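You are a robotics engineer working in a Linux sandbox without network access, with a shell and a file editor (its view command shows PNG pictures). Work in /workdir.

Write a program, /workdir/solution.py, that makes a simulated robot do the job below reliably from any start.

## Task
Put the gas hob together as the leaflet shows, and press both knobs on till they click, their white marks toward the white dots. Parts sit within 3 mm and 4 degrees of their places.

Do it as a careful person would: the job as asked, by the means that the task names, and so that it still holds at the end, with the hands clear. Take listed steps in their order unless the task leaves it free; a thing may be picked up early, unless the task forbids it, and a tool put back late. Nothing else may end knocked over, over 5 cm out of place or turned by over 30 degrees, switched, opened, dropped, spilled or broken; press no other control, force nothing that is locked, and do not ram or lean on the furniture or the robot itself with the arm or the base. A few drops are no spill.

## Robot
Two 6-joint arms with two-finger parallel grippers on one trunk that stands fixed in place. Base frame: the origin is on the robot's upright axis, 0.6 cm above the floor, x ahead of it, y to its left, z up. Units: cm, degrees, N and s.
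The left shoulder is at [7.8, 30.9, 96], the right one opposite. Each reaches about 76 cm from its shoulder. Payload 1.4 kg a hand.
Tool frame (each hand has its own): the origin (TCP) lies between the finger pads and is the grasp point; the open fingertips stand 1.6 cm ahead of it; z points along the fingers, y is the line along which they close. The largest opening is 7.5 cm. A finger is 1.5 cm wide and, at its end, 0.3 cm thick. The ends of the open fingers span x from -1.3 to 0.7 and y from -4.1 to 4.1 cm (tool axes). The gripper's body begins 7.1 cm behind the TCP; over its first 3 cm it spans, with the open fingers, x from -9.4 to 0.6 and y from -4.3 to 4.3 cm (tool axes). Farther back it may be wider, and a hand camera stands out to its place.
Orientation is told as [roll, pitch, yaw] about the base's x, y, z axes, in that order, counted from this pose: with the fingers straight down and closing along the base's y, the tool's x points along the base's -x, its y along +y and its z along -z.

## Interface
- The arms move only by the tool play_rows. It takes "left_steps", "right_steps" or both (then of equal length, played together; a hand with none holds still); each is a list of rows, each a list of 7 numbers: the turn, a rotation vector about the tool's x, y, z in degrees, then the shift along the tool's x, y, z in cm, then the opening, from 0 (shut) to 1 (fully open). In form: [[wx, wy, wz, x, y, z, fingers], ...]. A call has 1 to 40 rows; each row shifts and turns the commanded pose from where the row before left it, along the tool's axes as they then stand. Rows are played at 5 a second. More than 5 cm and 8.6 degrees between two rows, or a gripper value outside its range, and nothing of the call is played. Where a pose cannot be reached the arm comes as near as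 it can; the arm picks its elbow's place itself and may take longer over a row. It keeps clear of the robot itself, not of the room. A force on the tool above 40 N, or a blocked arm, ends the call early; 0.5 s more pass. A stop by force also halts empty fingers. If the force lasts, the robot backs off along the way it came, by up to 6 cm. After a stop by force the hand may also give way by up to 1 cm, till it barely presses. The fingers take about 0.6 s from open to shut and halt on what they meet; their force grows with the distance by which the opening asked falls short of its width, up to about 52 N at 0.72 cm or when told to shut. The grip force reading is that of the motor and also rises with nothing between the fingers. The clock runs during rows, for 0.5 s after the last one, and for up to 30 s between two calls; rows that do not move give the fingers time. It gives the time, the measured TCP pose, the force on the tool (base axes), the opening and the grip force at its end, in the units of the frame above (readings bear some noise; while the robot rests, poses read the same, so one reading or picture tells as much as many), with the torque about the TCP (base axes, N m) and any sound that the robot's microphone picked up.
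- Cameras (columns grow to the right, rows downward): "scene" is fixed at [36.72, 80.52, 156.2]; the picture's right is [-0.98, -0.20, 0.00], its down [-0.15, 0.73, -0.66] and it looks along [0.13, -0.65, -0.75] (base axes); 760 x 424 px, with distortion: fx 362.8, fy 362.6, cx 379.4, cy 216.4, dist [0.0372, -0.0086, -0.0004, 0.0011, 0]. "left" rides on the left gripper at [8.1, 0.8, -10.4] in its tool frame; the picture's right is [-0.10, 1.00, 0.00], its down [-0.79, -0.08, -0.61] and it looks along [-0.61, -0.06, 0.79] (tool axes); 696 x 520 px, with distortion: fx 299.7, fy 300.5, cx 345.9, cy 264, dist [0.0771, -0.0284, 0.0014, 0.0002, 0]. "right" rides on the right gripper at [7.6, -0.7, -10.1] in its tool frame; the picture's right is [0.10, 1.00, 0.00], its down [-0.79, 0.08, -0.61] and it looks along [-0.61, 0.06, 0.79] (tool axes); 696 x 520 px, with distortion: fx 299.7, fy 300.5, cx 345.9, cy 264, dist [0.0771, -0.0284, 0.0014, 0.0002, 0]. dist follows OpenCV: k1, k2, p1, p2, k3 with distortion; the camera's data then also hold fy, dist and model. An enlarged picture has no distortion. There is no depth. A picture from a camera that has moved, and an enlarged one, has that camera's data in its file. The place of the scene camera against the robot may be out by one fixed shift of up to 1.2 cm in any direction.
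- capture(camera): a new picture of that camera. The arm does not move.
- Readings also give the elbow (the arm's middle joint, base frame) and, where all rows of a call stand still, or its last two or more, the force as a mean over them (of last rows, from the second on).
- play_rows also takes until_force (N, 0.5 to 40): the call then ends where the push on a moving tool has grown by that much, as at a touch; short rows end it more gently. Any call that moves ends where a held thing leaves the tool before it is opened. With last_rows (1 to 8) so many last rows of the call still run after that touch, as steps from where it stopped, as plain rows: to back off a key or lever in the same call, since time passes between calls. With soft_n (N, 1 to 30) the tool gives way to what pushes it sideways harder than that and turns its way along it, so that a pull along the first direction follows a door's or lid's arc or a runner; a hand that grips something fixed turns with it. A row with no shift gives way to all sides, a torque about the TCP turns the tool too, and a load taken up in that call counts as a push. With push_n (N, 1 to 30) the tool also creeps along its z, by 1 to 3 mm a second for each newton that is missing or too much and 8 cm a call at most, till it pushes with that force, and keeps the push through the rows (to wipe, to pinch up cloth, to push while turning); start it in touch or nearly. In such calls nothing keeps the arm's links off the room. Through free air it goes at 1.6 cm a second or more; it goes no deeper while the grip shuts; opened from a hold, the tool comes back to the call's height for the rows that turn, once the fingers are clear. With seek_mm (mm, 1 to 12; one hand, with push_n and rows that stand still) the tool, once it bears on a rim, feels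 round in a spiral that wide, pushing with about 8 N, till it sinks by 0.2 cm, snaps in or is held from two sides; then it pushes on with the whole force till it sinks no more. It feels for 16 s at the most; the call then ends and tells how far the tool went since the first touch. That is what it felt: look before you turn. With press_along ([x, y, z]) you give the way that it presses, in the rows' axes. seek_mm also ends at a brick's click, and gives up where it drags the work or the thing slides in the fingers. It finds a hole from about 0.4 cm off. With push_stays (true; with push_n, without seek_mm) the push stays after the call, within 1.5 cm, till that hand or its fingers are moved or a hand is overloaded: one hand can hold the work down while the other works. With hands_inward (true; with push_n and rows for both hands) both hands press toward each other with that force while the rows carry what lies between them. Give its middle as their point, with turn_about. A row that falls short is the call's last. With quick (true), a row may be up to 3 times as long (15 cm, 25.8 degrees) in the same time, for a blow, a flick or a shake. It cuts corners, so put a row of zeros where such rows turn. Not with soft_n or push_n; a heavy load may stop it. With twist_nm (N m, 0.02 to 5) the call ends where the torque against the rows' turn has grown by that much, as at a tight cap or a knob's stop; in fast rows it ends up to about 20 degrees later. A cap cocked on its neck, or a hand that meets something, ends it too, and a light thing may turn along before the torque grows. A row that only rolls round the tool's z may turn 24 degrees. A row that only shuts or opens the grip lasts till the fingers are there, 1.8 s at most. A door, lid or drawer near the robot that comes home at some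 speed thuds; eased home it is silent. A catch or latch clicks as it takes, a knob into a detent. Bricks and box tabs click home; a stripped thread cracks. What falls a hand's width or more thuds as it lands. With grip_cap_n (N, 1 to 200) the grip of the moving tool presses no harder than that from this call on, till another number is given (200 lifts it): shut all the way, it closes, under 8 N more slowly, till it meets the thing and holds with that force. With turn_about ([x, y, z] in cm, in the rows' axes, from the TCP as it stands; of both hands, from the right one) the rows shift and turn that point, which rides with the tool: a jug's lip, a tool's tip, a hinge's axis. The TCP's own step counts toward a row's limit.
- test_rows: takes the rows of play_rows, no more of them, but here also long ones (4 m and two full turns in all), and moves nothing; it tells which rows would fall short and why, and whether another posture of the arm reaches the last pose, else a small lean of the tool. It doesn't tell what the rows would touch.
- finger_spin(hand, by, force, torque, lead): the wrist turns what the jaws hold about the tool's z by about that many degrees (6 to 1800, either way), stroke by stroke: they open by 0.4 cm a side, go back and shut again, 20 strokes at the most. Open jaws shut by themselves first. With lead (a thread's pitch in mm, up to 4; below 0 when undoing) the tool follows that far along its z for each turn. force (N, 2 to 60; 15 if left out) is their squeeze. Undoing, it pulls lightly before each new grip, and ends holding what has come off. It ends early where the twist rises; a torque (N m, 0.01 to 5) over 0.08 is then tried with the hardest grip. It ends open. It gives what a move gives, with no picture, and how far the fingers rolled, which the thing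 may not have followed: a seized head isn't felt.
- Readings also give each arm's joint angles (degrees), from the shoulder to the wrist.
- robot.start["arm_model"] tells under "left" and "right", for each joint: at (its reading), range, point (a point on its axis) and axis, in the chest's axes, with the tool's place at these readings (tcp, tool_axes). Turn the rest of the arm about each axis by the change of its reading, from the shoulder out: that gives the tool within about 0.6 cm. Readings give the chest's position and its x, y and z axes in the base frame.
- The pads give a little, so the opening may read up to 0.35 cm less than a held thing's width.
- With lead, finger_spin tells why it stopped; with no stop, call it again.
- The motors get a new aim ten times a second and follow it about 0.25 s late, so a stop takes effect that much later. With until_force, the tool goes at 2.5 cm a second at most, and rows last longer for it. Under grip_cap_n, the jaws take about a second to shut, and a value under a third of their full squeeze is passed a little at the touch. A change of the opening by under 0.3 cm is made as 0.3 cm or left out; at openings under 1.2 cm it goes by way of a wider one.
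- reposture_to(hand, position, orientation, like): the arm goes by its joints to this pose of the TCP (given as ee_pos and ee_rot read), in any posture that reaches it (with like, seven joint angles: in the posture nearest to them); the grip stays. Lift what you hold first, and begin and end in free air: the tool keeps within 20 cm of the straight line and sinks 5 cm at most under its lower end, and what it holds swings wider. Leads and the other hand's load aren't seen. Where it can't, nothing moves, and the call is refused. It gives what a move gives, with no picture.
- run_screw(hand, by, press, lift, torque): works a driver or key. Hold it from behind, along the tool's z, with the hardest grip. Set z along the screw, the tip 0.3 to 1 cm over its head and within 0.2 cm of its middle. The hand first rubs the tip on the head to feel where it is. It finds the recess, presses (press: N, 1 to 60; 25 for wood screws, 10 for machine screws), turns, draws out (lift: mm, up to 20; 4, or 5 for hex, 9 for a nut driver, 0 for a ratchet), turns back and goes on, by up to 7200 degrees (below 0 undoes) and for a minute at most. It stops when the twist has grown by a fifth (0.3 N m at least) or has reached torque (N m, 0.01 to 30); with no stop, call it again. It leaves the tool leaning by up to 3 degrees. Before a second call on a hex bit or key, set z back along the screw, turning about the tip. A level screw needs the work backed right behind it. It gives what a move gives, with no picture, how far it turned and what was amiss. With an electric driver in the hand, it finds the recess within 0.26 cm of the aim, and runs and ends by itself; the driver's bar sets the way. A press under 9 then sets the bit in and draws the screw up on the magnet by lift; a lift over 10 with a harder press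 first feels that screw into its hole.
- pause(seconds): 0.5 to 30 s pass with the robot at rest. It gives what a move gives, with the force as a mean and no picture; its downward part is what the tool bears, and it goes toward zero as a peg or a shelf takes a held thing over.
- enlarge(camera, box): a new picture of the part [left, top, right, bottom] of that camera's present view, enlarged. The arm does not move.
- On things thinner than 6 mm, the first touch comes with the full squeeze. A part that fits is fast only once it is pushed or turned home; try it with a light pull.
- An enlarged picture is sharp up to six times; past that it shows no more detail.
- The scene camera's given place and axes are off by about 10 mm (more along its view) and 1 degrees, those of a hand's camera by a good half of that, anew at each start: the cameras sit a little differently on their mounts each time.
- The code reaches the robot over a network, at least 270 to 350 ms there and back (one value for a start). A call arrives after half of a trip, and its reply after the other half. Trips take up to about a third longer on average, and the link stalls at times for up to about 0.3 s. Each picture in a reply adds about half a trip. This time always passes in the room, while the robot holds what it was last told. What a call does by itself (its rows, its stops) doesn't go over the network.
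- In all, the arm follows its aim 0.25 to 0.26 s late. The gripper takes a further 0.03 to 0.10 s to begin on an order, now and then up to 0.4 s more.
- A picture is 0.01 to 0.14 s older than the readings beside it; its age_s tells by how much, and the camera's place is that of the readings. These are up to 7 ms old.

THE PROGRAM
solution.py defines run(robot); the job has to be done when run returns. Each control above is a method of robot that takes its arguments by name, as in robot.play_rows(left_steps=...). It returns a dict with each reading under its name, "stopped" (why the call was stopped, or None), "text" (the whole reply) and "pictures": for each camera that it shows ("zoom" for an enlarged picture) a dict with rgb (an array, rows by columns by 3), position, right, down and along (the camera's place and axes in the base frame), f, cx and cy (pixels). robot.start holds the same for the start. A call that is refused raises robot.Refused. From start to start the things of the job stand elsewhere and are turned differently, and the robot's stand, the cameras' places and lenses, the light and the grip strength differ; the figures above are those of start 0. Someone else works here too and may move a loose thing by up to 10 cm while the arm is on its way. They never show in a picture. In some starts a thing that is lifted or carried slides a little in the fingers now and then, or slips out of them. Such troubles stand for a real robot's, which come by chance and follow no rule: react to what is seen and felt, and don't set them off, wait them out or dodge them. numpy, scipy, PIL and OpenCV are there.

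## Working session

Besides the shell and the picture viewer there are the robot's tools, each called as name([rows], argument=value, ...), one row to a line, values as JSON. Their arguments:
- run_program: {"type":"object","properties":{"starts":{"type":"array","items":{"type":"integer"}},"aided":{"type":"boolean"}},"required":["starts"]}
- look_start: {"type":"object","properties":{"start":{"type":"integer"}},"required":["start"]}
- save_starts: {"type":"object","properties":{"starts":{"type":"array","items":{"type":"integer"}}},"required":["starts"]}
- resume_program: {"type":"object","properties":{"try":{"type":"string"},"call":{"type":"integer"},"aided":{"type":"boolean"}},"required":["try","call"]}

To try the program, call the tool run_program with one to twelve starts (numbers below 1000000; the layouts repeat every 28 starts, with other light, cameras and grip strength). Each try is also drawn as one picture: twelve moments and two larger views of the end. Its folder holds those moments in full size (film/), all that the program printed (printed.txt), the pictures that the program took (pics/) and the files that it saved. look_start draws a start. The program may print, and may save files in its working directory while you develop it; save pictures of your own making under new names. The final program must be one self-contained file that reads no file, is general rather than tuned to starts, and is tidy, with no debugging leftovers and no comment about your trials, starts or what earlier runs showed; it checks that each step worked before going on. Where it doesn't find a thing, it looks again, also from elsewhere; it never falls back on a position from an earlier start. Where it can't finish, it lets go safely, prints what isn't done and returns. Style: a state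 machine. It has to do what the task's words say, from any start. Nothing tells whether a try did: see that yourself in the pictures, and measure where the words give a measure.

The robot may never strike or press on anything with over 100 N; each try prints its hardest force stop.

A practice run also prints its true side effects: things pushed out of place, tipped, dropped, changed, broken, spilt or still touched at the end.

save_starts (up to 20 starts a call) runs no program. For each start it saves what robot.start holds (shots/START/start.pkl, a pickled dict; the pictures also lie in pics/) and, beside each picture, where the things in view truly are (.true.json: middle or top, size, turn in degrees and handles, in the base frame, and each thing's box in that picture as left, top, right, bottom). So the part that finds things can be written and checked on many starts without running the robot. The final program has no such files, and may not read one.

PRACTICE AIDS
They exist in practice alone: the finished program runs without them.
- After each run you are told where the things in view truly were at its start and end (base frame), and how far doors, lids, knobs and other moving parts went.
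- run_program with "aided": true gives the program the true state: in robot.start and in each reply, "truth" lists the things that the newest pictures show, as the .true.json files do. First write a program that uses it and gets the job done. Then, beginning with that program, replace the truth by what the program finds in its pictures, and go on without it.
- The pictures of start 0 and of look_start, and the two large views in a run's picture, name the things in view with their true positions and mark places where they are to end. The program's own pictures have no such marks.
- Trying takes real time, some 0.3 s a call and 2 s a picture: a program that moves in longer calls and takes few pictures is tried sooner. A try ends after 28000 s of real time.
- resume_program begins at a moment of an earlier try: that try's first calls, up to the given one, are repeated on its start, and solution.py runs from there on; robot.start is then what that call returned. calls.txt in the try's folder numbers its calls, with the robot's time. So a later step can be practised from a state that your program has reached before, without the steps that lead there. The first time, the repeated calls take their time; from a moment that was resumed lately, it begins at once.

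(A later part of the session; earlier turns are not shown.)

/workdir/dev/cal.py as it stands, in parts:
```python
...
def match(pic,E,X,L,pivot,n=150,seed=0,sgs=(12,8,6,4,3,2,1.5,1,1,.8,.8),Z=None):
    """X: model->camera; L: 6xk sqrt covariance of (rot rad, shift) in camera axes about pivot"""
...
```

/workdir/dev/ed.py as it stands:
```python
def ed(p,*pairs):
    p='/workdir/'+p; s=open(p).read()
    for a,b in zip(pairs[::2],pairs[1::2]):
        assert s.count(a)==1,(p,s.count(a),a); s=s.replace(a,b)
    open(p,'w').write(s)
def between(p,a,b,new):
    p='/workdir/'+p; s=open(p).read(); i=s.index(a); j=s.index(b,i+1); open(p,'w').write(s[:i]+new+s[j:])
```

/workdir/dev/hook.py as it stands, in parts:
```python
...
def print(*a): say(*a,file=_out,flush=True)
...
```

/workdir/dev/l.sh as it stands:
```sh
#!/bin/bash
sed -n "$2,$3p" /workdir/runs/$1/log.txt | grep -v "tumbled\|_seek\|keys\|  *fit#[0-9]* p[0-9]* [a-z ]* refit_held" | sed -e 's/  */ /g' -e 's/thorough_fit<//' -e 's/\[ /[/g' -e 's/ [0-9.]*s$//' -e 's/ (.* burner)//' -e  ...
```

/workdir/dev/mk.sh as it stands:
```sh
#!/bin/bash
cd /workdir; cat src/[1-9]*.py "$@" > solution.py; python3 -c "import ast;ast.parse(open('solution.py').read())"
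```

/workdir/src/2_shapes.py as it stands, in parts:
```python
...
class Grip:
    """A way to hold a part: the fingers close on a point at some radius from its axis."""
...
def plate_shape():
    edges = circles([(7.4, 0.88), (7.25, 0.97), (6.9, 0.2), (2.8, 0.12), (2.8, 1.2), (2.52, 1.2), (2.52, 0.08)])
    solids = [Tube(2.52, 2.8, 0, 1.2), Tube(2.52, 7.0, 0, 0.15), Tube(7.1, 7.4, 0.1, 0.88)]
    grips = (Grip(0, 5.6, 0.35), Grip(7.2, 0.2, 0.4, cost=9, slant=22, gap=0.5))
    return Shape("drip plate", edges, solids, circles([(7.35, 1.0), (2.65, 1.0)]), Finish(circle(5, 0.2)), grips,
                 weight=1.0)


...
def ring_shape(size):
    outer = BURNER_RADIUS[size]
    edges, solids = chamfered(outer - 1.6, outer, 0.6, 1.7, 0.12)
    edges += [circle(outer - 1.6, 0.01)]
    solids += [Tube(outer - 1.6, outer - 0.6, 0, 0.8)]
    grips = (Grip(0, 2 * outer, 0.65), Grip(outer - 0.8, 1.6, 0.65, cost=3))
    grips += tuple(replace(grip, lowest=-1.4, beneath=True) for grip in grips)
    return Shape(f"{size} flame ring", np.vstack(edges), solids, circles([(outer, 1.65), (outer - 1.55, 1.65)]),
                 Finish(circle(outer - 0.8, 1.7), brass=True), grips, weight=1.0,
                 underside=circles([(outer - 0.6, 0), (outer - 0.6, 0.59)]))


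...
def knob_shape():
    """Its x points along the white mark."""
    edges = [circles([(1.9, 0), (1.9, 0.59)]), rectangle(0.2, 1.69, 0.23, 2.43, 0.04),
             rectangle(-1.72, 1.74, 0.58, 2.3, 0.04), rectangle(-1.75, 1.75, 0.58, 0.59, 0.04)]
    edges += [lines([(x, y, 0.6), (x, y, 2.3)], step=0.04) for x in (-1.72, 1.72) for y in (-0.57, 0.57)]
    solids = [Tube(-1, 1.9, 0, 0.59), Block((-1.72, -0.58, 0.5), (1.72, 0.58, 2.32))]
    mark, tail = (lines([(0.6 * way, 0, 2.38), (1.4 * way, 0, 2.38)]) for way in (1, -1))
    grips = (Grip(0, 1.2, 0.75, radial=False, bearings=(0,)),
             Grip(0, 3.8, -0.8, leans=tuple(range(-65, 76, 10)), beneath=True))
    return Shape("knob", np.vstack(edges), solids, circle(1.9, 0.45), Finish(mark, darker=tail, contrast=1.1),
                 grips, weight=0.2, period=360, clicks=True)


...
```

View /workdir/runs/030_start151/film.png

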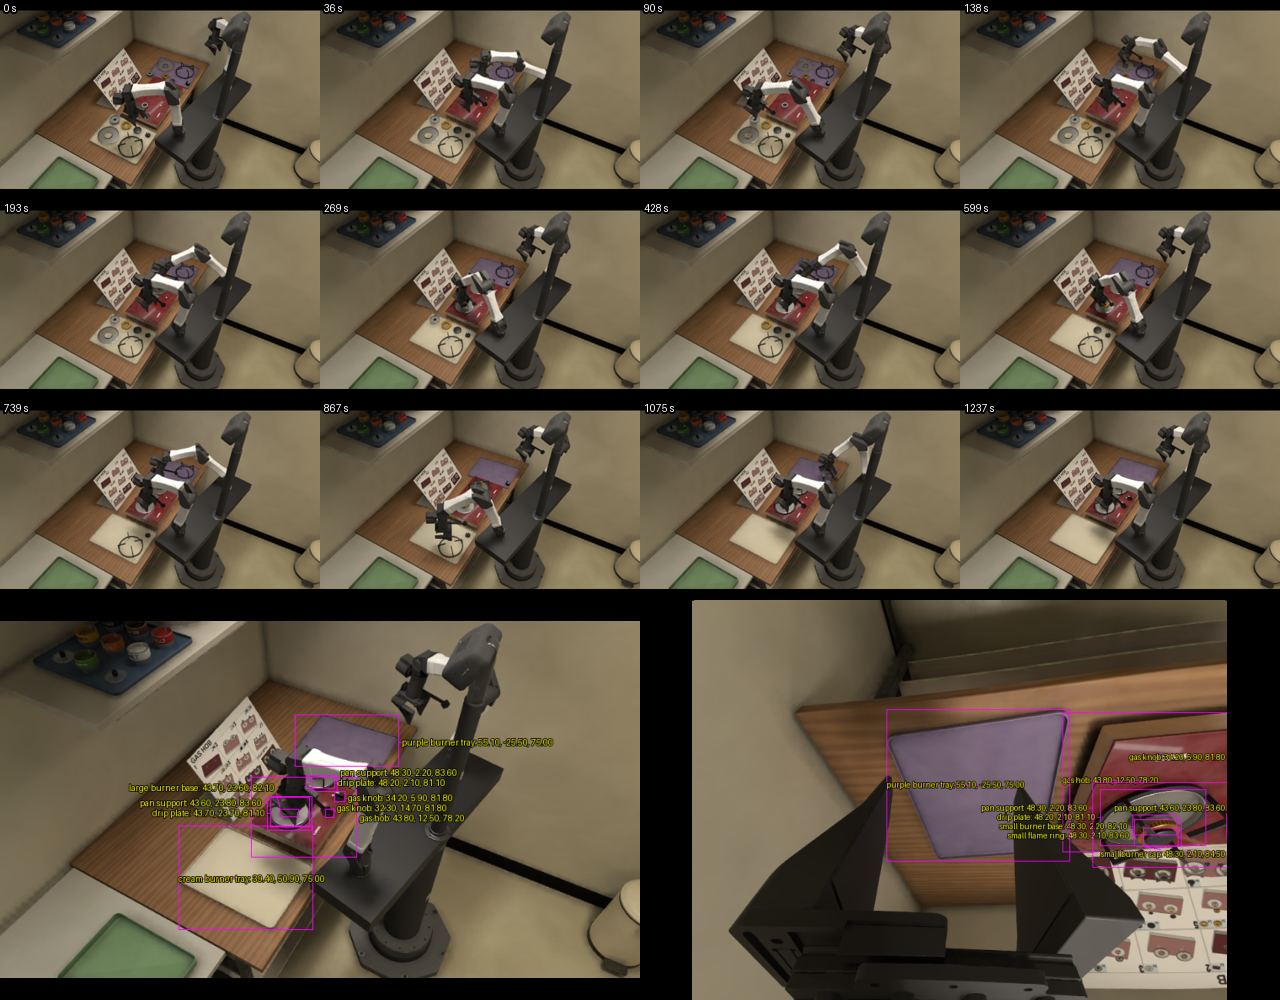

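View /workdir/runs/030_start151/pics/679_left.png

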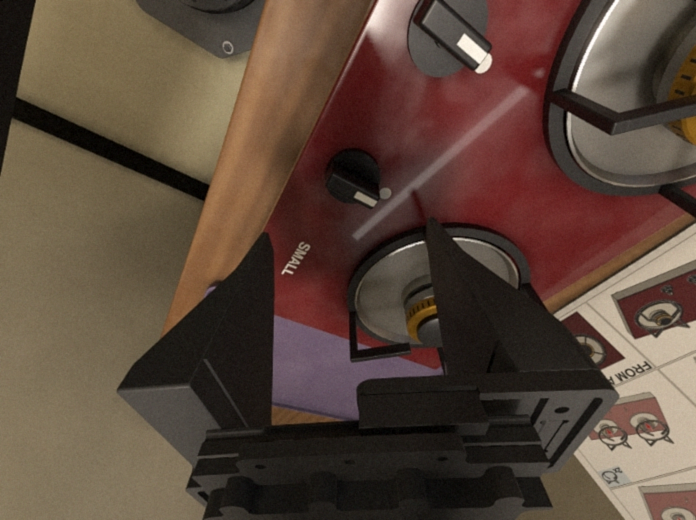

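```bash
cd /workdir && for n in 221 324 478; do dev/l.sh 030_start149 $((n-4)) $n 200; done; grep -n -A3 "grasp" runs/030_start149/log.txt | grep grasp | head -5; python3 - <<'EOF'
import re,glob,collections,numpy as np
D=collections.defaultdict(list)
for f in sorted(glob.glob('runs/02[3-7]*/log.txt')+glob.glob('runs/03*/log.txt')):
    for l in open(f):
        if l.startswith('== plan'): nm=' '.join(l.split('(')[0].split()[3:])
        if l.startswith('   grasp'): m=re.match(r'   grasp \w+ (\S+) \[\s*(\S+)',l); k=(nm,m[1],abs(round(float(m[2])/30)))
        if "cap_n': 200" in l: D[k].append(float(l.split()[-2]))
for k,v in sorted(D.items()): print(k,len(v),np.percentile(v,[0,10,50,90,100]).round(2))
EOF
```

```text
 shut {'grip_cap_n': 7} 5.78 7.8
 shut {'grip_cap_n': 200} 5.7 53.0
 open 7.2 -> 7.18
 open 7.5 -> 7.49
PICK: the fingers have caught more than the drip plate
 shut {'grip_cap_n': 7} 5.78 4.2
 shut {'grip_cap_n': 200} 5.7 51.8
 open 7.2 -> 7.18
 open 7.5 -> 7.49
PICK: the fingers have caught more than the drip plate
 shut {'grip_cap_n': 7} 5.78 8.5
 shut {'grip_cap_n': 200} 5.7 50.9
 open 7.2 -> 7.18
 open 7.5 -> 7.49
PICK: the fingers have caught more than the drip plate
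198:   grasp right 0 [ -0. -15.  -0.] 0.8 CARRY part [ 57.76 -34.51  74.68] 0.5
306:   grasp right 0 [ -0. -22. -60.] 1.9 CARRY part [ 57.74 -34.51  74.71] 0.5
409:   grasp right 0 [  0. -15.  45.] 2.0 CARRY part [ 57.63 -34.5   74.7 ] 0.5
459:   grasp left 0 [  0. -22.  30.] 0.8 CARRY part [55.58 50.98 74.81] 0.5
563:   grasp left 0 [ -0. -22. -15.] 1.9 CARRY part [55.62 50.94 74.85] 0.5
('drip plate', '0', 0) 73 [5.5  5.52 5.6  5.69 5.71]
('drip plate', '7.2', 1) 4 [0.15 0.15 0.18 0.24 0.25]
('knob', '0', 0) 76 [1.13 1.22 1.24 1.26 1.26]
('large burner base', '3.45', 0) 32 [0.32 0.36 0.44 0.48 0.49]
('large burner base', '3.45', 1) 5 [0.83 0.83 0.87 0.89 0.9 ]
('large burner cap', '0', 0) 31 [5.66 5.68 5.72 5.75 5.76]
('large flame ring', '2.9000000000000004', 0) 33 [1.58 1.61 1.64 1.68 1.69]
('large flame ring', '2.9000000000000004', 6) 2 [1.62 1.63 1.66 1.69 1.7 ]
('pan support', '4.7', 0) 59 [0.53 0.54 0.55 0.56 0.58]
('small burner base', '0', 0) 32 [5.6  5.64 5.68 5.7  5.71]
('small burner base', '2.65', 1) 2 [0.44 0.48 0.66 0.83 0.87]
('small burner cap', '0', 0) 36 [4.07 4.08 4.12 4.13 4.15]
('small burner cap', '0', 6) 1 [2.3 2.3 2.3 2.3 2.3]
('small flame ring', '0', 0) 35 [5.59 5.6  5.69 5.7  5.92]
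```

```bash
cd /workdir && python3 - <<'EOF'
exec(open('dev/ed.py').read())
ed('src/2_shapes.py','Grip(0, 5.6, 0.35)','Grip(0, 5.75, 0.35)','Grip(outer - 0.8, 1.6, 0.65, cost=3)','Grip(outer - 0.8, 1.7, 0.65, cost=3, gap=0.75)','Grip(0, 1.2, 0.75,','Grip(0, 1.25, 0.75,','Grip(7.2, 0.2, 0.4','Grip(7.2, 0.25, 0.4')
EOF
grep -n -B2 "SEATED pan support (large" runs/030_start151/log.txt | cut -c1-80; cat dev/w.py | head -20
```

```text
671-   fit#390 p165 hob sight<look<sight_hob sc 0.72 n 940 d [ 0.03 -0.06  0.1  
672-   fit#391 p166 pan support thorough_fit<refit<close_look sc 0.75 n 1377 d [
673:   SEATED pan support (large burner) [-0.06  0.07 -0.06] 0.1 -0.2
# w.py scale cols run:id run:id ...
exec(open('/workdir/dev/L.py').read())
ims=[]; C={}
for a in sys.argv[3:]:
    if ':' in a: r,a=a.split(':')
    L=C.get(r) or C.setdefault(r,load(r)); k=int(a); f=L['log'][k]; p=pic(L,f['no']); ims.append(label(dots(cv2.resize(p.rgb,(696,520)),f['px']*696/p.size[0],r=1),f"{k} {f['name']} {f['score']:.2f}"))
mont(ims,int(sys.argv[2]),'a',float(sys.argv[1]))
```

```bash
cd /workdir && python3 dev/w.py 0.6 1 030_start151:391
```

```text
(no output)
```

View /workdir/view/a.png

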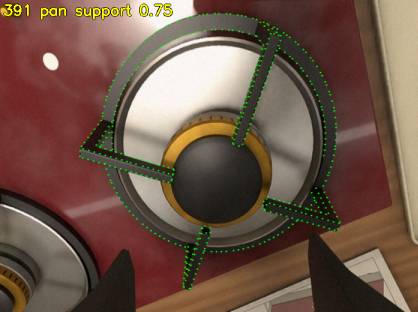

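```bash
cd /workdir && sed -i 's/^DROP=.*/DROP=dict(plate=.6,base=1,ring=.8,cap=.8,support=.7,knob=1); FLIP=dict(base=.4,knob=.5)/' dev/drop.py && dev/mk.sh dev/hook.py dev/drop.py
```

```text
(no output)
```

run_program(starts=[1,5,8,14,15,20,22,26])

```text
start 1: the program ran to its end; ended at 1210 s after 516 calls; force stops 0; side effects: none; picture: runs/031_start1/film.png
truly, at the start (base frame, cm): gas hob middle [40.1, 8.0, 78.1], turned -81.0 degrees; drip plate middle [45.9, 53.0, 75.2], turned 96.0 degrees; large burner base middle [50.8, 40.4, 75.9], turned 96.0 degrees; large flame ring middle [40.8, 39.4, 75.5], turned 96.0 degrees; large burner cap middle [31.4, 38.1, 75.4], turned 96.0 degrees; pan support middle [27.0, 50.9, 77.6], turned -84.0 degrees; drip plate middle [57.2, -35.0, 75.2], turned 96.0 degrees; small burner base middle [59.4, -21.7, 75.9], turned 96.0 degrees; small flame ring middle [50.1, -21.0, 75.5], turned 67.0 degrees; small burner cap middle [39.9, -23.4, 75.4], turned 96.0 degrees; pan support middle [38.3, -36.8, 77.6], turned -84.0 degrees; gas knob middle [24.0, 34.7, 75.8], turned -150.0 degrees; gas knob middle [31.5, -24.1, 75.8], turned -49.0 degrees; cream burner tray middle [36.4, 47.7, 74.9], turned -84.0 degrees; purple burner tray middle [46.8, -31.8, 74.9], turned -84.0 degrees
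truly, at the end (base frame, cm): gas hob middle [40.1, 8.0, 78.1], turned -81.0 degrees; drip plate middle [40.8, 19.2, 81.0], turned 34.0 degrees; large burner base middle [40.6, 19.1, 82.0], turned 80.0 degrees; large flame ring middle [40.8, 39.4, 75.5], turned 96.0 degrees; large burner cap middle [31.4, 38.1, 75.4], turned 96.0 degrees; pan support middle [27.0, 50.9, 77.6], turned -84.0 degrees; drip plate middle [44.0, -2.7, 81.0], turned 138.0 degrees; small burner base middle [44.0, -2.7, 82.0], turned 134.0 degrees; small flame ring middle [48.2, -16.3, 75.9], turned 75.0 degrees; small burner cap middle [39.9, -23.4, 75.4], turned 96.0 degrees; pan support middle [38.3, -36.9, 77.6], turned -84.0 degrees; gas knob middle [24.0, 34.7, 75.8], turned -150.0 degrees; gas knob middle [31.5, -24.1, 75.8], turned -49.0 degrees; cream burner tray middle [36.4, 47.7, 74.9], turned -84.0 degrees; purple burner tray middle [46.8, -31.8, 74.9], turned -84.0 degrees

start 5: the program ran to its end; ended at 2028 s after 932 calls; force stops 0; side effects: none; picture: runs/031_start5/film.png
truly, at the start (base frame, cm): gas hob middle [53.0, 4.3, 77.1], turned -85.0 degrees; drip plate middle [55.6, 47.7, 74.2], turned 99.0 degrees; large burner base middle [61.1, 35.4, 74.8], turned 99.0 degrees; large flame ring middle [51.2, 33.9, 74.4], turned 99.0 degrees; large burner cap middle [41.8, 32.2, 74.3], turned 99.0 degrees; pan support middle [36.8, 44.8, 76.6], turned -81.0 degrees; drip plate middle [68.0, -38.8, 74.2], turned 96.0 degrees; small burner base middle [73.0, -22.8, 74.8], turned 95.0 degrees; small flame ring middle [60.2, -26.5, 74.4], turned 96.0 degrees; small burner cap middle [50.8, -27.3, 74.3], turned 96.0 degrees; pan support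 middle [49.1, -40.7, 76.6], turned -84.0 degrees; gas knob middle [33.5, 30.7, 74.8], turned -116.0 degrees; gas knob middle [40.4, -28.6, 74.8], turned 46.0 degrees; cream burner tray middle [46.4, 42.0, 73.8], turned -81.0 degrees; purple burner tray middle [57.6, -35.6, 73.8], turned -84.0 degrees
truly, at the end (base frame, cm): gas hob middle [53.0, 4.3, 77.1], turned -85.0 degrees; drip plate middle [54.2, 15.5, 80.0], turned 59.0 degrees; large burner base middle [54.2, 15.4, 80.9], turned 60.0 degrees; large flame ring middle [54.2, 15.4, 82.4], turned 121.0 degrees; large burner cap middle [54.2, 15.4, 83.3], turned 75.0 degrees; pan support middle [54.3, 15.5, 82.4], turned -175.0 degrees; drip plate middle [56.1, -6.4, 80.0], turned 127.0 degrees; small burner base middle [56.2, -6.5, 80.9], turned -76.0 degrees; small flame ring middle [56.2, -6.6, 82.4], turned 103.0 degrees; small burner cap middle [56.2, -6.6, 83.3], turned -150.0 degrees; pan support middle [56.3, -6.4, 82.4], turned 5.0 degrees; gas knob middle [41.9, 7.8, 80.6], turned -84.0 degrees; gas knob middle [42.7, -1.2, 80.6], turned -86.0 degrees; cream burner tray middle [46.4, 42.0, 73.8], turned -81.0 degrees; purple burner tray middle [57.6, -35.6, 73.8], turned -84.0 degrees

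start 8: the program ran to its end; ended at 1149 s after 456 calls; force stops 0; side effects: none; picture: runs/031_start8/film.png
truly, at the start (base frame, cm): gas hob middle [47.9, 13.3, 77.7], turned -75.0 degrees; drip plate middle [50.0, 58.0, 74.8], turned 105.0 degrees; large burner base middle [56.7, 46.4, 75.4], turned 105.0 degrees; large flame ring middle [47.0, 43.8, 75.0], turned 105.0 degrees; large burner cap middle [37.9, 41.2, 74.9], turned 105.0 degrees; pan support middle [31.6, 53.1, 77.2], turned -75.0 degrees; drip plate middle [71.9, -24.5, 74.8], turned 105.0 degrees; small burner base middle [74.6, -6.9, 75.4], turned -159.0 degrees; small flame ring middle [62.3, -13.6, 75.0], turned 105.0 degrees; small burner cap middle [54.7, -13.1, 74.9], turned 102.0 degrees; pan support middle [53.5, -29.4, 77.2], turned -75.0 degrees; gas knob middle [29.7, 38.8, 75.4], turned -110.0 degrees; gas knob middle [44.8, -17.9, 75.4], turned -40.0 degrees
truly, at the end (base frame, cm): gas hob middle [47.9, 13.3, 77.7], turned -75.0 degrees; drip plate middle [47.2, 24.4, 80.6], turned 59.0 degrees; large burner base middle [47.2, 24.5, 81.5], turned 76.0 degrees; large flame ring middle [47.0, 43.8, 75.0], turned 105.0 degrees; large burner cap middle [37.9, 41.2, 74.9], turned 105.0 degrees; pan support middle [31.6, 53.1, 77.2], turned -75.0 degrees; drip plate middle [52.8, 3.2, 80.6], turned 150.0 degrees; small burner base middle [69.8, -4.5, 75.0], turned -149.0 degrees; small flame ring middle [62.3, -13.6, 75.0], turned 105.0 degrees; small burner cap middle [54.7, -13.0, 74.9], turned 102.0 degrees; pan support middle [53.6, -29.4, 77.2], turned -75.0 degrees; gas knob middle [29.7, 38.8, 75.4], turned -110.0 degrees; gas knob middle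 [44.8, -17.8, 75.4], turned -40.0 degrees; cream burner tray middle [41.4, 51.4, 74.4], turned -75.0 degrees; purple burner tray middle [61.2, -23.0, 74.4], turned -75.0 degrees

start 14: the program ran to its end; ended at 2352 s after 984 calls; force stops 0; side effects: none; picture: runs/031_start14/film.png
truly, at the start (base frame, cm): gas hob middle [43.0, -6.5, 78.2], turned -92.0 degrees; drip plate middle [59.6, 36.2, 75.3], turned 87.0 degrees; large burner base middle [75.9, 18.7, 75.6], turned -115.0 degrees; large flame ring middle [52.3, 23.6, 75.6], turned 87.0 degrees; large burner cap middle [42.8, 24.0, 75.5], turned 87.0 degrees; pan support middle [40.6, 37.3, 77.7], turned -93.0 degrees; drip plate middle [51.9, -52.2, 75.3], turned 82.0 degrees; small burner base middle [57.2, -39.9, 76.0], turned 82.0 degrees; small flame ring middle [47.3, -38.5, 75.6], turned 82.0 degrees; small burner cap middle [38.4, -34.7, 75.5], turned 19.0 degrees; pan support middle [33.1, -49.6, 77.7], turned -98.0 degrees; gas knob middle [34.3, 24.3, 75.9], turned -128.0 degrees; gas knob middle [28.5, -34.1, 75.9], turned 69.0 degrees; cream burner tray middle [49.3, 32.6, 75.0], turned -93.0 degrees; purple burner tray middle [42.6, -46.7, 75.0], turned -98.0 degrees
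truly, at the end (base frame, cm): gas hob middle [43.0, -6.5, 78.2], turned -92.0 degrees; drip plate middle [45.7, 4.3, 81.1], turned 25.0 degrees; large burner base middle [45.7, 4.5, 82.1], turned -171.0 degrees; large flame ring middle [45.7, 4.6, 83.6], turned 141.0 degrees; large burner cap middle [45.7, 4.6, 84.5], turned 38.0 degrees; pan support middle [45.8, 4.3, 83.5], turned 177.0 degrees; drip plate middle [44.8, -17.6, 81.1], turned 139.0 degrees; small burner base middle [44.7, -17.6, 82.1], turned 5.0 degrees; small flame ring middle [44.6, -17.6, 83.6], turned 163.0 degrees; small burner cap middle [44.6, -17.6, 84.5], turned 107.0 degrees; pan support middle [44.8, -17.6, 83.5], turned -3.0 degrees; gas knob middle [32.4, -1.5, 81.8], turned -92.0 degrees; gas knob middle [32.0, -10.5, 81.8], turned -92.0 degrees; purple burner tray middle [42.6, -46.7, 75.0], turned -98.0 degrees; cream burner tray middle [49.3, 32.6, 75.0], turned -93.0 degrees

start 15: the program ran to its end; ended at 2066 s after 898 calls; force stops 0; side effects: hob knob small on the floor; picture: runs/031_start15/film.png
truly, at the start (base frame, cm): gas hob middle [47.2, 11.5, 77.4], turned -93.0 degrees; drip plate middle [62.3, 54.0, 74.5], turned 84.0 degrees; large burner base middle [76.7, 37.2, 74.7], turned -115.0 degrees; large flame ring middle [54.4, 41.8, 74.7], turned 84.0 degrees; large burner cap middle [43.9, 40.0, 74.7], turned 163.0 degrees; pan support middle [43.4, 56.0, 76.9], turned -96.0 degrees; drip plate middle [58.6, -32.8, 74.5], turned 88.0 degrees; small burner base middle [65.8, -18.2, 75.1], turned 144.0 degrees; small flame ring middle [52.6, -19.6, 74.7], turned 88.0 degrees; small burner cap middle [43.1, -19.0, 74.6], turned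 88.0 degrees; pan support middle [39.6, -32.1, 76.9], turned -92.0 degrees; gas knob middle [35.8, 42.4, 75.1], turned -59.0 degrees; gas knob middle [34.6, -18.6, 75.1], turned -57.0 degrees; cream burner tray middle [51.9, 50.9, 74.1], turned -96.0 degrees; purple burner tray middle [48.8, -28.2, 74.1], turned -92.0 degrees
truly, at the end (base frame, cm): gas hob middle [47.2, 11.5, 77.4], turned -93.0 degrees; drip plate middle [50.0, 22.3, 80.3], turned 22.0 degrees; large burner base middle [49.9, 22.4, 81.2], turned -112.0 degrees; large flame ring middle [49.9, 22.4, 82.7], turned 51.0 degrees; large burner cap middle [49.8, 22.4, 83.6], turned 179.0 degrees; pan support middle [50.0, 22.5, 82.7], turned 178.0 degrees; drip plate middle [48.9, 0.6, 80.3], turned 136.0 degrees; small burner base middle [48.8, 0.4, 81.2], turned 157.0 degrees; small flame ring middle [48.8, 0.3, 82.7], turned 101.0 degrees; small burner cap middle [48.8, 0.3, 83.6], turned 116.0 degrees; pan support middle [48.9, 0.8, 82.7], turned -6.0 degrees; gas knob middle [36.6, 16.6, 80.9], turned -93.0 degrees; purple burner tray middle [48.8, -28.2, 74.1], turned -92.0 degrees; cream burner tray middle [51.9, 50.9, 74.1], turned -96.0 degrees

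start 20: the program ran to its end; ended at 1988 s after 909 calls; force stops 0; side effects: none; picture: runs/031_start20/film.png
truly, at the start (base frame, cm): gas hob middle [51.2, 1.9, 77.2], turned -99.0 degrees; drip plate middle [72.0, 41.9, 74.3], turned 80.0 degrees; large burner base middle [73.1, 28.5, 74.9], turned 80.0 degrees; large flame ring middle [63.3, 30.3, 74.5], turned 80.0 degrees; large burner cap middle [53.9, 31.8, 74.4], turned 80.0 degrees; pan support middle [53.3, 45.3, 76.7], turned -100.0 degrees; drip plate middle [54.6, -43.0, 74.3], turned 78.0 degrees; small burner base middle [58.9, -29.9, 74.9], turned -10.0 degrees; small flame ring middle [51.0, -29.0, 74.5], turned 78.0 degrees; small burner cap middle [41.8, -26.7, 74.4], turned 78.0 degrees; pan support middle [36.0, -39.0, 76.7], turned -102.0 degrees; gas knob middle [43.1, 33.8, 74.9], turned 74.0 degrees; gas knob middle [31.1, -25.1, 74.9], turned -89.0 degrees; purple burner tray middle [45.7, -36.8, 73.9], turned -102.0 degrees; cream burner tray middle [61.4, 39.5, 73.9], turned -100.0 degrees
truly, at the end (base frame, cm): gas hob middle [51.2, 1.9, 77.2], turned -99.0 degrees; drip plate middle [55.1, 12.5, 80.1], turned 11.0 degrees; large burner base middle [55.0, 12.4, 81.0], turned 2.0 degrees; large flame ring middle [55.1, 12.4, 82.5], turned 37.0 degrees; large burner cap middle [55.2, 12.5, 83.4], turned 123.0 degrees; pan support middle [55.0, 12.6, 82.5], turned 81.0 degrees; drip plate middle [51.7, -9.3, 80.1], turned 114.0 degrees; small burner base middle [51.7, -9.2, 81.0], turned 2.0 degrees; small flame ring middle [51.6, -9.2, 82.5], turned 95.0 degrees; small burner cap middle [51.6, -9.3, 83.4], turned 99.0 degrees; pan support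 middle [51.8, -9.3, 82.5], turned -8.0 degrees; gas knob middle [41.2, 8.0, 80.7], turned -98.0 degrees; gas knob middle [39.9, -0.9, 80.7], turned -99.0 degrees; purple burner tray middle [45.7, -36.8, 73.9], turned -102.0 degrees; cream burner tray middle [61.4, 39.5, 73.9], turned -100.0 degrees

start 22: the program ran to its end; ended at 2160 s after 950 calls; force stops 0; side effects: none; picture: runs/031_start22/film.png
truly, at the start (base frame, cm): gas hob middle [47.6, -11.9, 78.6], turned -106.0 degrees; drip plate middle [73.7, 26.4, 75.7], turned 77.0 degrees; large burner base middle [74.1, 12.9, 76.3], turned 77.0 degrees; large flame ring middle [64.3, 15.3, 75.9], turned 77.0 degrees; large burner cap middle [55.1, 17.3, 75.8], turned 77.0 degrees; pan support middle [55.2, 30.8, 78.1], turned -103.0 degrees; drip plate middle [54.0, -57.0, 75.7], turned -18.0 degrees; small burner base middle [70.6, -47.1, 75.9], turned 87.0 degrees; small flame ring middle [50.1, -42.1, 75.9], turned 92.0 degrees; small burner cap middle [42.4, -37.6, 75.9], turned 160.0 degrees; pan support middle [33.9, -52.2, 78.1], turned -104.0 degrees; gas knob middle [46.7, 19.1, 76.3], turned -138.0 degrees; gas knob middle [33.6, -39.4, 76.3], turned 101.0 degrees; purple burner tray middle [43.7, -50.3, 75.3], turned -104.0 degrees; cream burner tray middle [63.0, 24.6, 75.3], turned -103.0 degrees
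truly, at the end (base frame, cm): gas hob middle [47.6, -11.9, 78.6], turned -106.0 degrees; drip plate middle [52.7, -1.9, 81.5], turned 66.0 degrees; large burner base middle [52.8, -1.8, 82.4], turned -31.0 degrees; large flame ring middle [52.8, -1.7, 83.9], turned 21.0 degrees; large burner cap middle [52.7, -1.6, 84.8], turned 119.0 degrees; pan support middle [52.8, -1.8, 83.9], turned 164.0 degrees; drip plate middle [46.8, -23.1, 81.5], turned 28.0 degrees; small burner base middle [46.8, -23.2, 82.4], turned -97.0 degrees; small flame ring middle [46.8, -23.3, 83.9], turned -147.0 degrees; small burner cap middle [46.8, -23.4, 84.8], turned -32.0 degrees; pan support middle [46.9, -23.1, 83.9], turned -16.0 degrees; gas knob middle [38.5, -4.6, 82.1], turned -106.0 degrees; gas knob middle [36.0, -13.2, 82.1], turned -106.0 degrees; purple burner tray middle [43.7, -50.3, 75.3], turned -104.0 degrees; cream burner tray middle [63.0, 24.6, 75.3], turned -103.0 degrees

start 26: the program ran to its end; ended at 1992 s after 894 calls; force stops 0; side effects: none; picture: runs/031_start26/film.png
truly, at the start (base frame, cm): gas hob middle [47.4, 1.3, 77.8], turned -89.0 degrees; drip plate middle [62.3, 44.0, 74.9], turned 87.0 degrees; large burner base middle [72.4, 28.2, 75.2], turned 3.0 degrees; large flame ring middle [55.1, 31.4, 75.2], turned 87.0 degrees; large burner cap middle [45.6, 31.7, 75.1], turned 87.0 degrees; pan support middle [43.3, 45.0, 77.3], turned -93.0 degrees; drip plate middle [62.4, -40.5, 74.9], turned 179.0 degrees; small burner base middle [72.6, -27.2, 75.2], turned -175.0 degrees; small flame ring middle [54.4, -28.5, 75.2], turned 89.0 degrees; small burner cap middle [43.8, -25.6, 75.1], turned -66.0 degrees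; pan support middle [41.7, -41.4, 77.3], turned -91.0 degrees; gas knob middle [37.1, 31.9, 75.5], turned -128.0 degrees; gas knob middle [36.7, -29.1, 75.5], turned -143.0 degrees; purple burner tray middle [50.8, -37.3, 74.6], turned -91.0 degrees; cream burner tray middle [52.1, 40.4, 74.6], turned -93.0 degrees
truly, at the end (base frame, cm): gas hob middle [47.4, 1.3, 77.8], turned -89.0 degrees; drip plate middle [49.3, 12.4, 80.7], turned 60.0 degrees; large burner base middle [49.2, 12.3, 81.7], turned 167.0 degrees; large flame ring middle [49.2, 12.3, 83.2], turned 55.0 degrees; large burner cap middle [49.2, 12.4, 84.1], turned 74.0 degrees; pan support middle [49.3, 12.3, 83.1], turned -179.0 degrees; drip plate middle [49.9, -9.8, 80.7], turned -133.0 degrees; small burner base middle [49.8, -9.7, 81.7], turned 31.0 degrees; small flame ring middle [49.7, -9.8, 83.2], turned 109.0 degrees; small burner cap middle [49.6, -9.8, 84.1], turned -5.0 degrees; pan support middle [49.9, -9.8, 83.1], turned 1.0 degrees; gas knob middle [36.5, 5.5, 81.4], turned -89.0 degrees; gas knob middle [36.7, -3.5, 81.4], turned -88.0 degrees; purple burner tray middle [50.8, -37.3, 74.6], turned -91.0 degrees; cream burner tray middle [52.1, 40.4, 74.6], turned -93.0 degrees
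```

```bash
cd /workdir && python3 dev/t.py 031 | grep -v -E "^[0-9]+ [a-z /]+: [lr]w?:[0-9]+C@[-0-9,t]+ DROP [lr]w?:[0-9]+C@[-0-9,t]+$" | cut -c1-900; grep -h "Not done" runs/031*/log.txt | cut -c1-80; grep -n "keys" runs/031*/log.txt | grep -v "left_moment\|joints allow\|heard" | cut -c1-200
```

```text
## 031_start1
815 small flame ring/s: r:1C@49,-22,75 DROP rw:13C@47,-17,76t23 [955 PICK: the fingers have caught more than it] rw:15C@47,-17,76t23 [1053 PICK: the fingers have caught more than it] rw:15C@47,-17,76t24 [1151 PICK: the fingers have caught more than it] rw:17C@47,-17,76t24 [1249 PICK: the fingers have caught more than it] rw:18C@47,-17,76t23 [1347 PICK: the fingers have caught more than it] rw:18C@47,-17,76t22 [1445 PICK: the fingers have caught more than it] [1450 Not done: small flame ring (small burner), large flame ring (large burner), large burner c] real 1445
## 031_start14
721 small base/s: r:1C@59,-39,75 DROP r:1C@53,-32,75 [867 PICK: it is not between the fingers] r:2C@53,-32,75
1165 large flame ring/l: lw:3C@53,24,75 DROP lw:11O@50,21,77t170 rw:7C@44,0,102t91
1663 pan support/s: rw:1C@35,-49,75 DROP SEARCH rw:1C@42,-31,79t29
2493 knob/s: r:5S@30,-34,75 r:2C@31,-36,75 DROP r:6C@32,-37,75
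 [2785 The hob is assembled.] real 2903
## 031_start15
359 drip plate/l: l:5C@62,54,74 [386 PICK: the fingers do not get to it] l:11C@62,54,74
1730 knob/s: r:2C@35,-19,74 DROP l:60O@42,-11,83t84 [2131 PICK: it is not before the hand] SEARCH SEARCH [2997 PLAN: no way to grasp it] [3159 PLAN: no way to grasp it] SEARCH [3391 Not done: knob (small burner)] real 2529
## 031_start20
1012 large cap/l: l:2C@55,32,74 DROP l:5O@56,28,76t166 [1150 PICK: the fingers have caught more than it] l:6O@56,28,76t166 r:16C@44,0,101t90
1607 knob/l: l:4S@44,34,74 l:2C@47,34,74 DROP l:1C@44,18,80
 [2018 The hob is assembled.] real 2395
## 031_start22
202 drip plate/s: r:2C@55,-57,75 [224 APPROACH: it has been moved] r:1C@54,-54,75
524 large base/l: lw:14C@75,13,75 FLIP DROP lw:12C@73,31,75
695 small base/s: rw:13C@72,-47,75 FLIP DROP r:3C@54,-59,76t44
1672 knob/l: l:3C@45,20,75 DROP l:10O@50,22,77t126 r:10S@44,0,102t91 r:2C@35,-25,81
2005 knob/s: r:4S@35,-39,75 r:2C@35,-25,81 DROP r:2C@35,-20,81
 [2258 The hob is assembled.] real 2676
## 031_start26
278 large base/l: lw:12C@73,29,74 FLIP DROP lw:7C@65,49,75
431 small base/s: rw:13C@74,-26,74 FLIP DROP r:2C@61,-45,74
945 small cap/s: r:3C@45,-25,74 DROP r:7O@46,-10,82t173 l:9C@44,0,102t90
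1374 knob/l: l:1C@38,32,74 DROP l:7O@36,34,76t126 r:3C@44,0,102t90
 [2009 The hob is assembled.] real 2369
## 031_start5
557 small base/s: rw:13C@74,-23,74 FLIP DROP r:9C@66,-41,74
730 small flame ring/s: r:2C@61,-27,74 DROP r:2C@61,-27,74 [859 SLIP] r:4C@61,-27,74
1950 knob/s: r:4S@41,-29,74 r:2C@43,-28,74 DROP r:1C@43,-10,80
 [2222 The hob is assembled.] real 2346
## 031_start8
190 drip plate/s: r:21C@71,-24,74 [221 PICK: it is not before the hand] r:12C@70,-22,74 DROP r:9C@66,-15,76t10
465 drip plate/l: l:1C@49,58,75 [498 SLIP] l:1C@49,58,75
629 large base/l: lw:4C@56,46,75 [656 SLIP] lw:3C@55,43,75
786 small base/s: rw:18C@74,-7,75 DROP rw:17C@69,-5,74 [908 PICK: it is not between the fingers] rw:28C@69,-4,74 [998 PICK: it is not between the fingers] rw:35C@69,-4,74 [1088 PICK: it is not between the fingers] rw:42C@69,-4,74 [1178 PICK: it is not between the fingers] rw:48C@69,-4,74 [1267 PICK: it is not before the hand] rw:54C@69,-4,74 [1357 PICK: it is not between the fingers] [1364 Not done: small burner base (small burner), small flame ring (small burner), large flame r] real 1348
Not done: small flame ring (small burner), large flame ring (large burner), larg
Not done: knob (small burner)
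Not done: small burner base (small burner), small flame ring (small burner), lar
runs/031_start1/log.txt:188:   keys {'left_mean force', 'right_mean force'}
runs/031_start14/log.txt:224:   keys {'left_mean force', 'right_mean force'}
runs/031_start15/log.txt:210:   keys {'right_mean force', 'left_mean force'}
runs/031_start20/log.txt:182:   keys {'left_mean force', 'right_mean force'}
runs/031_start22/log.txt:319:   keys {'right_mean force', 'left_mean force'}
runs/031_start26/log.txt:191:   keys {'left_mean force', 'right_mean force'}
runs/031_start5/log.txt:188:   keys {'right_mean force', 'left_mean force'}
runs/031_start5/log.txt:858:   keys {'stopped in row 9 (right hand)'}
runs/031_start8/log.txt:213:   keys {'right_mean force', 'left_mean force'}
runs/031_start8/log.txt:497:   keys {'stopped in row 7 (left hand)'}
runs/031_start8/log.txt:655:   keys {'stopped in row 9 (left hand)'}
```

```bash
cd /workdir && dev/l.sh 031_start1 930 955 200 | grep -v "tray\|cap r\|supp\|knob"; grep -n -A1 "cap_n': 7" runs/031_start1/log.txt | tail -15 | tr '\n' ' ' | sed "s/{'grip_cap_n'//g;s/  */ /g"; echo; grep "grasp" runs/031_start1/log.txt | tail -6;  dev/l.sh 031_start8 885 908 200 | grep -v "tray\|cap r\|supp\|knob"; grep "grasp" runs/031_start8/log.txt | tail -6; for n in 998 1088 1178 1267 1357; do dev/l.sh 031_start8 $((n-3)) $((n-1)); done
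```

```text
== plan right small flame ring t751.4
 grasp right 2.0999999999999996 [0. 8. -60.] 12.7 CARRY part [46.97 -17.33 75.57] 23.3
== approach right small flame ring t751.4
 fit#707 p116 hob sight<look<approach sc 0.78 n 451 d [0.59 -0.07 -0.17 -0.03 -0.16 -0.07]
== pick right small flame ring t781.3
 open 3.2 -> 3.16
 fit#714 p117 small flame ring refit<close_look sc 0.81 n 345 d [-0.35 0.09 -0.05 -0.04 0. -0.18]
 nudge 1 [-0.13 -0. 0.16 0.07 -0.15 -0.09] -> [0.42 0.24 -0.03 0.03 -0.06 -0.1 ] 0.4 F[0.6 -0.2 -0.1] t789.7
 fit#715 p118 small flame ring refit<close_look sc 0.92 n 192 d [-0.3 -0.02 0. -0.02 0.12 0.01]
 nudge 2 [0.18 -0.22 0.11 0.19 -0.06 -0.03] -> [0.44 0.04 -0.02 0.12 -0.06 -0.04] 0.9 F[1.7 -0.5 -0.5] t795.8
 fit#716 p119 small flame ring refit<close_look sc 0.93 n 120 d [-0.07 -0. -0. 0.04 0.05 -0.03]
 nudge 7 [0.37 0.04 -0.02 0.17 -0.17 -0.43] -> [0.97 0.27 0.41 0.05 -0. 0.04] 0.7 F[-1.2 0.8 1.5] t806.8
 shut {'grip_cap_n': 7} 2.04 5.4
 shut {'grip_cap_n': 200} 1.92 44.8
 open 3.2 -> 3.21
 open 7.5 -> 7.5
PICK: the fingers have caught more than the small flame ring
-- 1049: shut : 7} 2.02 5.6 1050- shut : 200} 1.94 48.0 -- 1147: shut : 7} 1.9 6.0 1148- shut : 200} 1.82 51.1 -- 1245: shut : 7} 1.89 6.3 1246- shut : 200} 1.82 50.9 -- 1343: shut : 7} 1.97 6.0 1344- shut : 200} 1.9 48.6 -- 1441: shut : 7} 1.96 9.1 1442- shut : 200} 1.87 50.8 
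   grasp right 2.0999999999999996 [  0.   8. -60.] 12.7 CARRY part [ 46.97 -17.33  75.57] 23.3
   grasp right 2.0999999999999996 [  0.   8. -90.] 14.6 CARRY part [ 46.91 -17.3   75.56] 23.0
   grasp right 2.0999999999999996 [ -0. -46.  45.] 15.1 CARRY part [ 47.03 -17.43  75.59] 23.8
   grasp right 2.0999999999999996 [  0. -46. 105.] 17.2 CARRY part [ 47.28 -17.44  75.58] 23.9
   grasp right 2.0999999999999996 [  0.   8. -90.] 17.9 CARRY part [ 47.29 -17.34  75.55] 22.9
   grasp right 2.0999999999999996 [ -0. -46.  90.] 18.0 CARRY part [ 47.39 -17.23  75.52] 22.1
== plan right small base t747.4
 grasp right 2.65 [38. -8. -60.] 16.8 CARRY part [68.93 -4.56 74.39] 0.1
== approach right small base t747.4
 fit#706 p100 hob sight<look<approach sc 0.87 n 181 d [0.09 0.12 0.09 -0.1 0.06 -0.13]
== pick right small base t774.5
 open 2.2 -> 2.22
 fit#708 p101 small base refit<close_look sc 0.87 n 554 d [-0.03 -0.05 0. 0.07 -0.05 0.08]
 nudge 0 [0.01 0.62 -0.01 -0.13 -0.07 -0.53] -> [0.01 0.62 -0.01 -0.13 -0.07 -0.53] 1.0 F[-0.9 -0.5 0.5] t781.4
 fit#709 p102 small base refit<close_look sc 0.73 n 189 d [-0.04 0. 0. -0.01 -0.13 -0.04]
 nudge 8 [-0.03 0.61 -0.12 -0.14 -0.05 -0.54] -> [-0.46 0.11 -0.13 -0.03 -0.09 -0.23] 1.2 F[-3. -1.7 0.5] t797.2
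 fit#710 p103 small base refit<close_look sc 0.00 n 0 d [-0. 0. -0. -0. -0. 0.]
 fit#711 p103 small base refit<close_look sc 0.00 n 0 d [-0. 0. -0. -0. -0. 0.]
 fit#712 p103 small base refit<close_look sc 0.00 n 0 d [-0. 0. -0. -0. -0. 0.]
 fit#713 p103 small base refit<close_look sc 0.00 n 0 d [-0. 0. -0. -0. -0. 0.]
PICK: the small base is not between the fingers
   grasp right 2.65 [ 38.  -8. -60.] 16.8 CARRY part [68.93 -4.56 74.39] 0.1
   grasp right 2.65 [ 38.  -8. -60.] 28.5 CARRY part [69.01 -4.18 74.34] 0.2
   grasp right 2.65 [ 38.  -8. -60.] 35.4 CARRY part [69.02 -4.22 74.28] 0.2
   grasp right 2.65 [ 38.  -8. -60.] 41.9 CARRY part [69.02 -4.24 74.25] 0.2
   grasp right 2.65 [ 38.  -8. -60.] 48.3 CARRY part [69.02 -4.25 74.21] 0.2
   grasp right 2.65 [ 38.  -8. -60.] 54.4 CARRY part [69.03 -4.25 74.18] 0.2
 fit#787 p109 small base refit<close_look sc 0.00 n 0 d [-0. -0. 0. 0. 0. 0.]
 fit#788 p109 small base refit<close_look sc 0.00 n 0 d [-0. -0. 0. 0. 0. 0.]
 fit#789 p109 small base refit<close_look sc 0.00 n 0 d [-0. -0. 0. 0. 0. 0.]
 fit#863 p115 small base refit<close_look sc 0.00 n 0 d [0. -0. 0. -0. 0. 0.]
 fit#864 p115 small base refit<close_look sc 0.00 n 0 d [0. -0. 0. -0. 0. 0.]
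 fit#865 p115 small base refit<close_look sc 0.00 n 0 d [0. -0. 0. -0. 0. 0.]
 fit#939 p121 small base refit<close_look sc 0.00 n 0 d [-0. 0. -0. 0. 0. 0.]
 fit#940 p121 small base refit<close_look sc 0.00 n 0 d [-0. 0. -0. 0. 0. 0.]
 fit#941 p121 small base refit<close_look sc 0.00 n 0 d [-0. 0. -0. 0. 0. 0.]
 fit#1015 p126 small base refit<close_look sc 0.00 n 0 d [0. 0. -0. -0. 0. 0.]
 fit#1016 p126 small base refit<close_look sc 0.00 n 0 d [0. 0. -0. -0. 0. 0.]
 fit#1017 p126 small base refit<close_look sc 0.00 n 0 d [0. 0. -0. -0. 0. 0.]
 fit#1091 p132 small base refit<close_look sc 0.00 n 0 d [0. -0. 0. 0. 0. 0.]
 fit#1092 p132 small base refit<close_look sc 0.00 n 0 d [0. -0. 0. 0. 0. 0.]
 fit#1093 p132 small base refit<close_look sc 0.00 n 0 d [0. -0. 0. 0. 0. 0.]
```

```bash
cd /workdir && python3 dev/w.py 0.55 3 031_start1:707 714 716 031_start8:706 708 710
```

```text
(no output)
```

View /workdir/view/a.png

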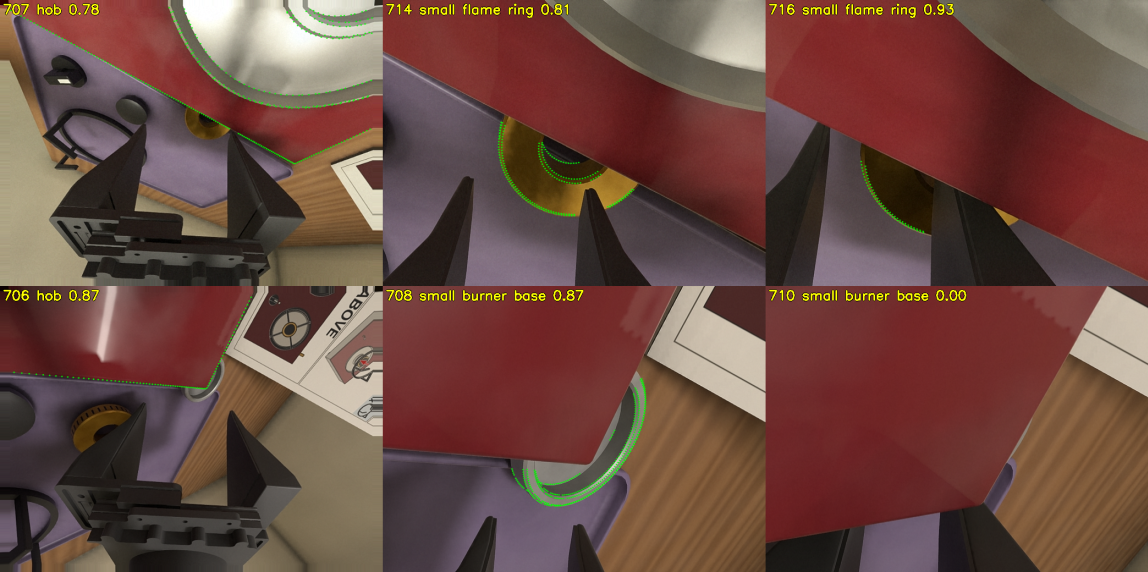

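```bash
cd /workdir && dev/l.sh 031_start15 1755 2135 200 | grep -v "tray\|cap r\|supp" | awk '/^==|DROP|grasp|nudge|knob|PICK/' | cut -c1-140 | tail -60; grep -n "tumbled" runs/031_start15/log.txt | awk '$1+0>1755 && $1+0<2135' | sort -k7 -n -r | head -4 | cut -c1-120
```

```text
== recover right knob t1666.3
== choose right knob t1672.5
== locate right knob t1672.5
 fit#1252 p247 knob refit<scan sc 0.27 n 164 d [0.33 0. -1.45 0.23 -0.78 -0.07]
 fit#1253 p247 knob refit<scan sc 0.27 n 163 d [0.22 -0.02 -0.33 0.01 -0.01 0.01]
 fit#1254 p247 knob refit<scan sc 0.30 n 164 d [1.11 -0.04 -1.62 0.2 -0.79 0.04]
 fit#1255 p247 knob refit<scan sc 0.27 n 163 d [0.22 -0.02 -0.33 0.01 -0.01 0.01]
 fit#1334 p248 knob refit<scan sc 0.21 n 182 d [0.03 0.07 -2.19 0.22 -0.3 -0.12]
 fit#1335 p248 knob refit<scan sc 0.21 n 181 d [0. 0.01 -0.16 0.01 0. -0.01]
 fit#1336 p248 knob refit<scan sc 0.25 n 165 d [-0.06 -0.01 -2.91 0.43 0.97 0.58]
 fit#1337 p248 knob refit<scan sc 0.21 n 181 d [0. 0.01 -0.16 0.01 0. -0.01]
 fit#1440 p249 knob refit<scan sc 0.19 n 163 d [0.04 0.01 2.8 0.22 -0.34 0.13]
 fit#1441 p249 knob refit<scan sc 0.24 n 163 d [0.05 -0. -6.33 -0.05 -0.57 0.01]
 fit#1442 p249 knob refit<scan sc 0.27 n 163 d [0.62 0.08 -1.44 0.15 -1.72 0.17]
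 fit#1443 p249 knob refit<scan sc 0.24 n 163 d [0.05 -0. -6.33 -0.05 -0.57 0.01]
== plan right knob t1711.7
 grasp left 0 [180. -55. -60.] 60.5 OFFER part [42.07 -10.82 82.77] 83.8
== approach right knob t1711.7
 fit#1566 p251 knob refit<scan sc 0.09 n 97 d [-0.02 0. 1.41 0.21 -0.03 0.32]
 fit#1567 p251 knob refit<scan sc 0.07 n 87 d [-0.01 0. -0.19 -0.03 -0.05 0.2 ]
 fit#1568 p251 knob refit<scan sc 0.18 n 85 d [-0.08 -0.01 2.22 0.12 0.34 -1.63]
 fit#1569 p251 knob refit<scan sc 0.07 n 87 d [-0.01 0. -0.19 -0.03 -0.05 0.2 ]
== pick left knob t1751.1
 fit#1606 p252 knob refit<close_look sc 0.07 n 267 d [-0. -0. -1.06 0.17 -0.07 0.4 ]
 fit#1607 p252 knob refit<close_look sc 0.07 n 273 d [0. -0. -1.32 0. 0. 0. ]
 fit#1608 p252 knob refit<close_look sc 0.12 n 221 d [-0.28 -0.43 -52.71 2.15 -0.07 -0.56]
 fit#1609 p252 knob refit<close_look sc 0.07 n 273 d [0. -0. -1.32 0. 0. 0. ]
PICK: the knob is not before the hand
== recover left knob t1757.5
2031:   fit#1515 p249 knob tumbled_fits<tumbled<find_tumbled sc 0.77 n 13 d [ 0.08  0.14 -0.22  0.   -0.    0.  ] 0.0s
2030:   fit#1514 p249 knob tumbled_fits<tumbled<find_tumbled sc 0.77 n 13 d [ 0.27  0.62 -1.01  0.07  0.06 -0.1 ] 0.0s
2033:   fit#1517 p249 knob tumbled_fits<tumbled<find_tumbled sc 0.76 n 14 d [ 0.08  0.14 -0.22  0.   -0.    0.  ] 0.0s
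2032:   fit#1516 p249 knob tumbled_fits<tumbled<find_tumbled sc 0.75 n 14 d [ 0.23  0.58 -0.97  0.08  0.07 -0.11] 0.0s
```

```bash
cd /workdir && grep -n "DROP" runs/031_start15/log.txt | tail -1; grep -n "p250 knob" runs/031_start15/log.txt | tail -6 | cut -c1-90; grep -n "grasp" runs/031_start15/log.txt | tail -4;  python3 dev/w.py 0.55 3 031_start15:1252 1334 1440 1562 1566 1606
```

```text
1754:DROP knob (small burner) [ 35.04 -12.65  81.46] False
2074:   fit#1558 p250 knob tumbled_fits<tumbled<find_tumbled sc 0.57 n 405 d [ 0.18 -0.38 
2075:   fit#1559 p250 knob tumbled_fits<tumbled<find_tumbled sc 0.57 n 405 d [-0.01  0.03 
2076:   fit#1560 p250 knob tumbled_fits<tumbled<find_tumbled sc 0.56 n 402 d [ 0.23 -0.49 
2077:   fit#1561 p250 knob tumbled_fits<tumbled<find_tumbled sc 0.56 n 403 d [-0.02 -0.1  
2078:   fit#1562 p250 knob tumbled_fits<tumbled<find_tumbled sc 0.54 n 412 d [-0.01 -0.12 
2079:   fit#1563 p250 knob tumbled_fits<tumbled<find_tumbled sc 0.54 n 412 d [-0.   -0.1  
1737:   grasp right 0 [  0. -15.   0.] 1.7 CARRY part [ 34.86 -18.55  74.  ] 0.6
2081:   grasp left 0 [180. -55. -60.] 60.5 OFFER part [ 42.07 -10.82  82.77] 83.8
2997:PLAN: no way to grasp the knob (small burner)
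3159:PLAN: no way to grasp the knob (small burner)
```

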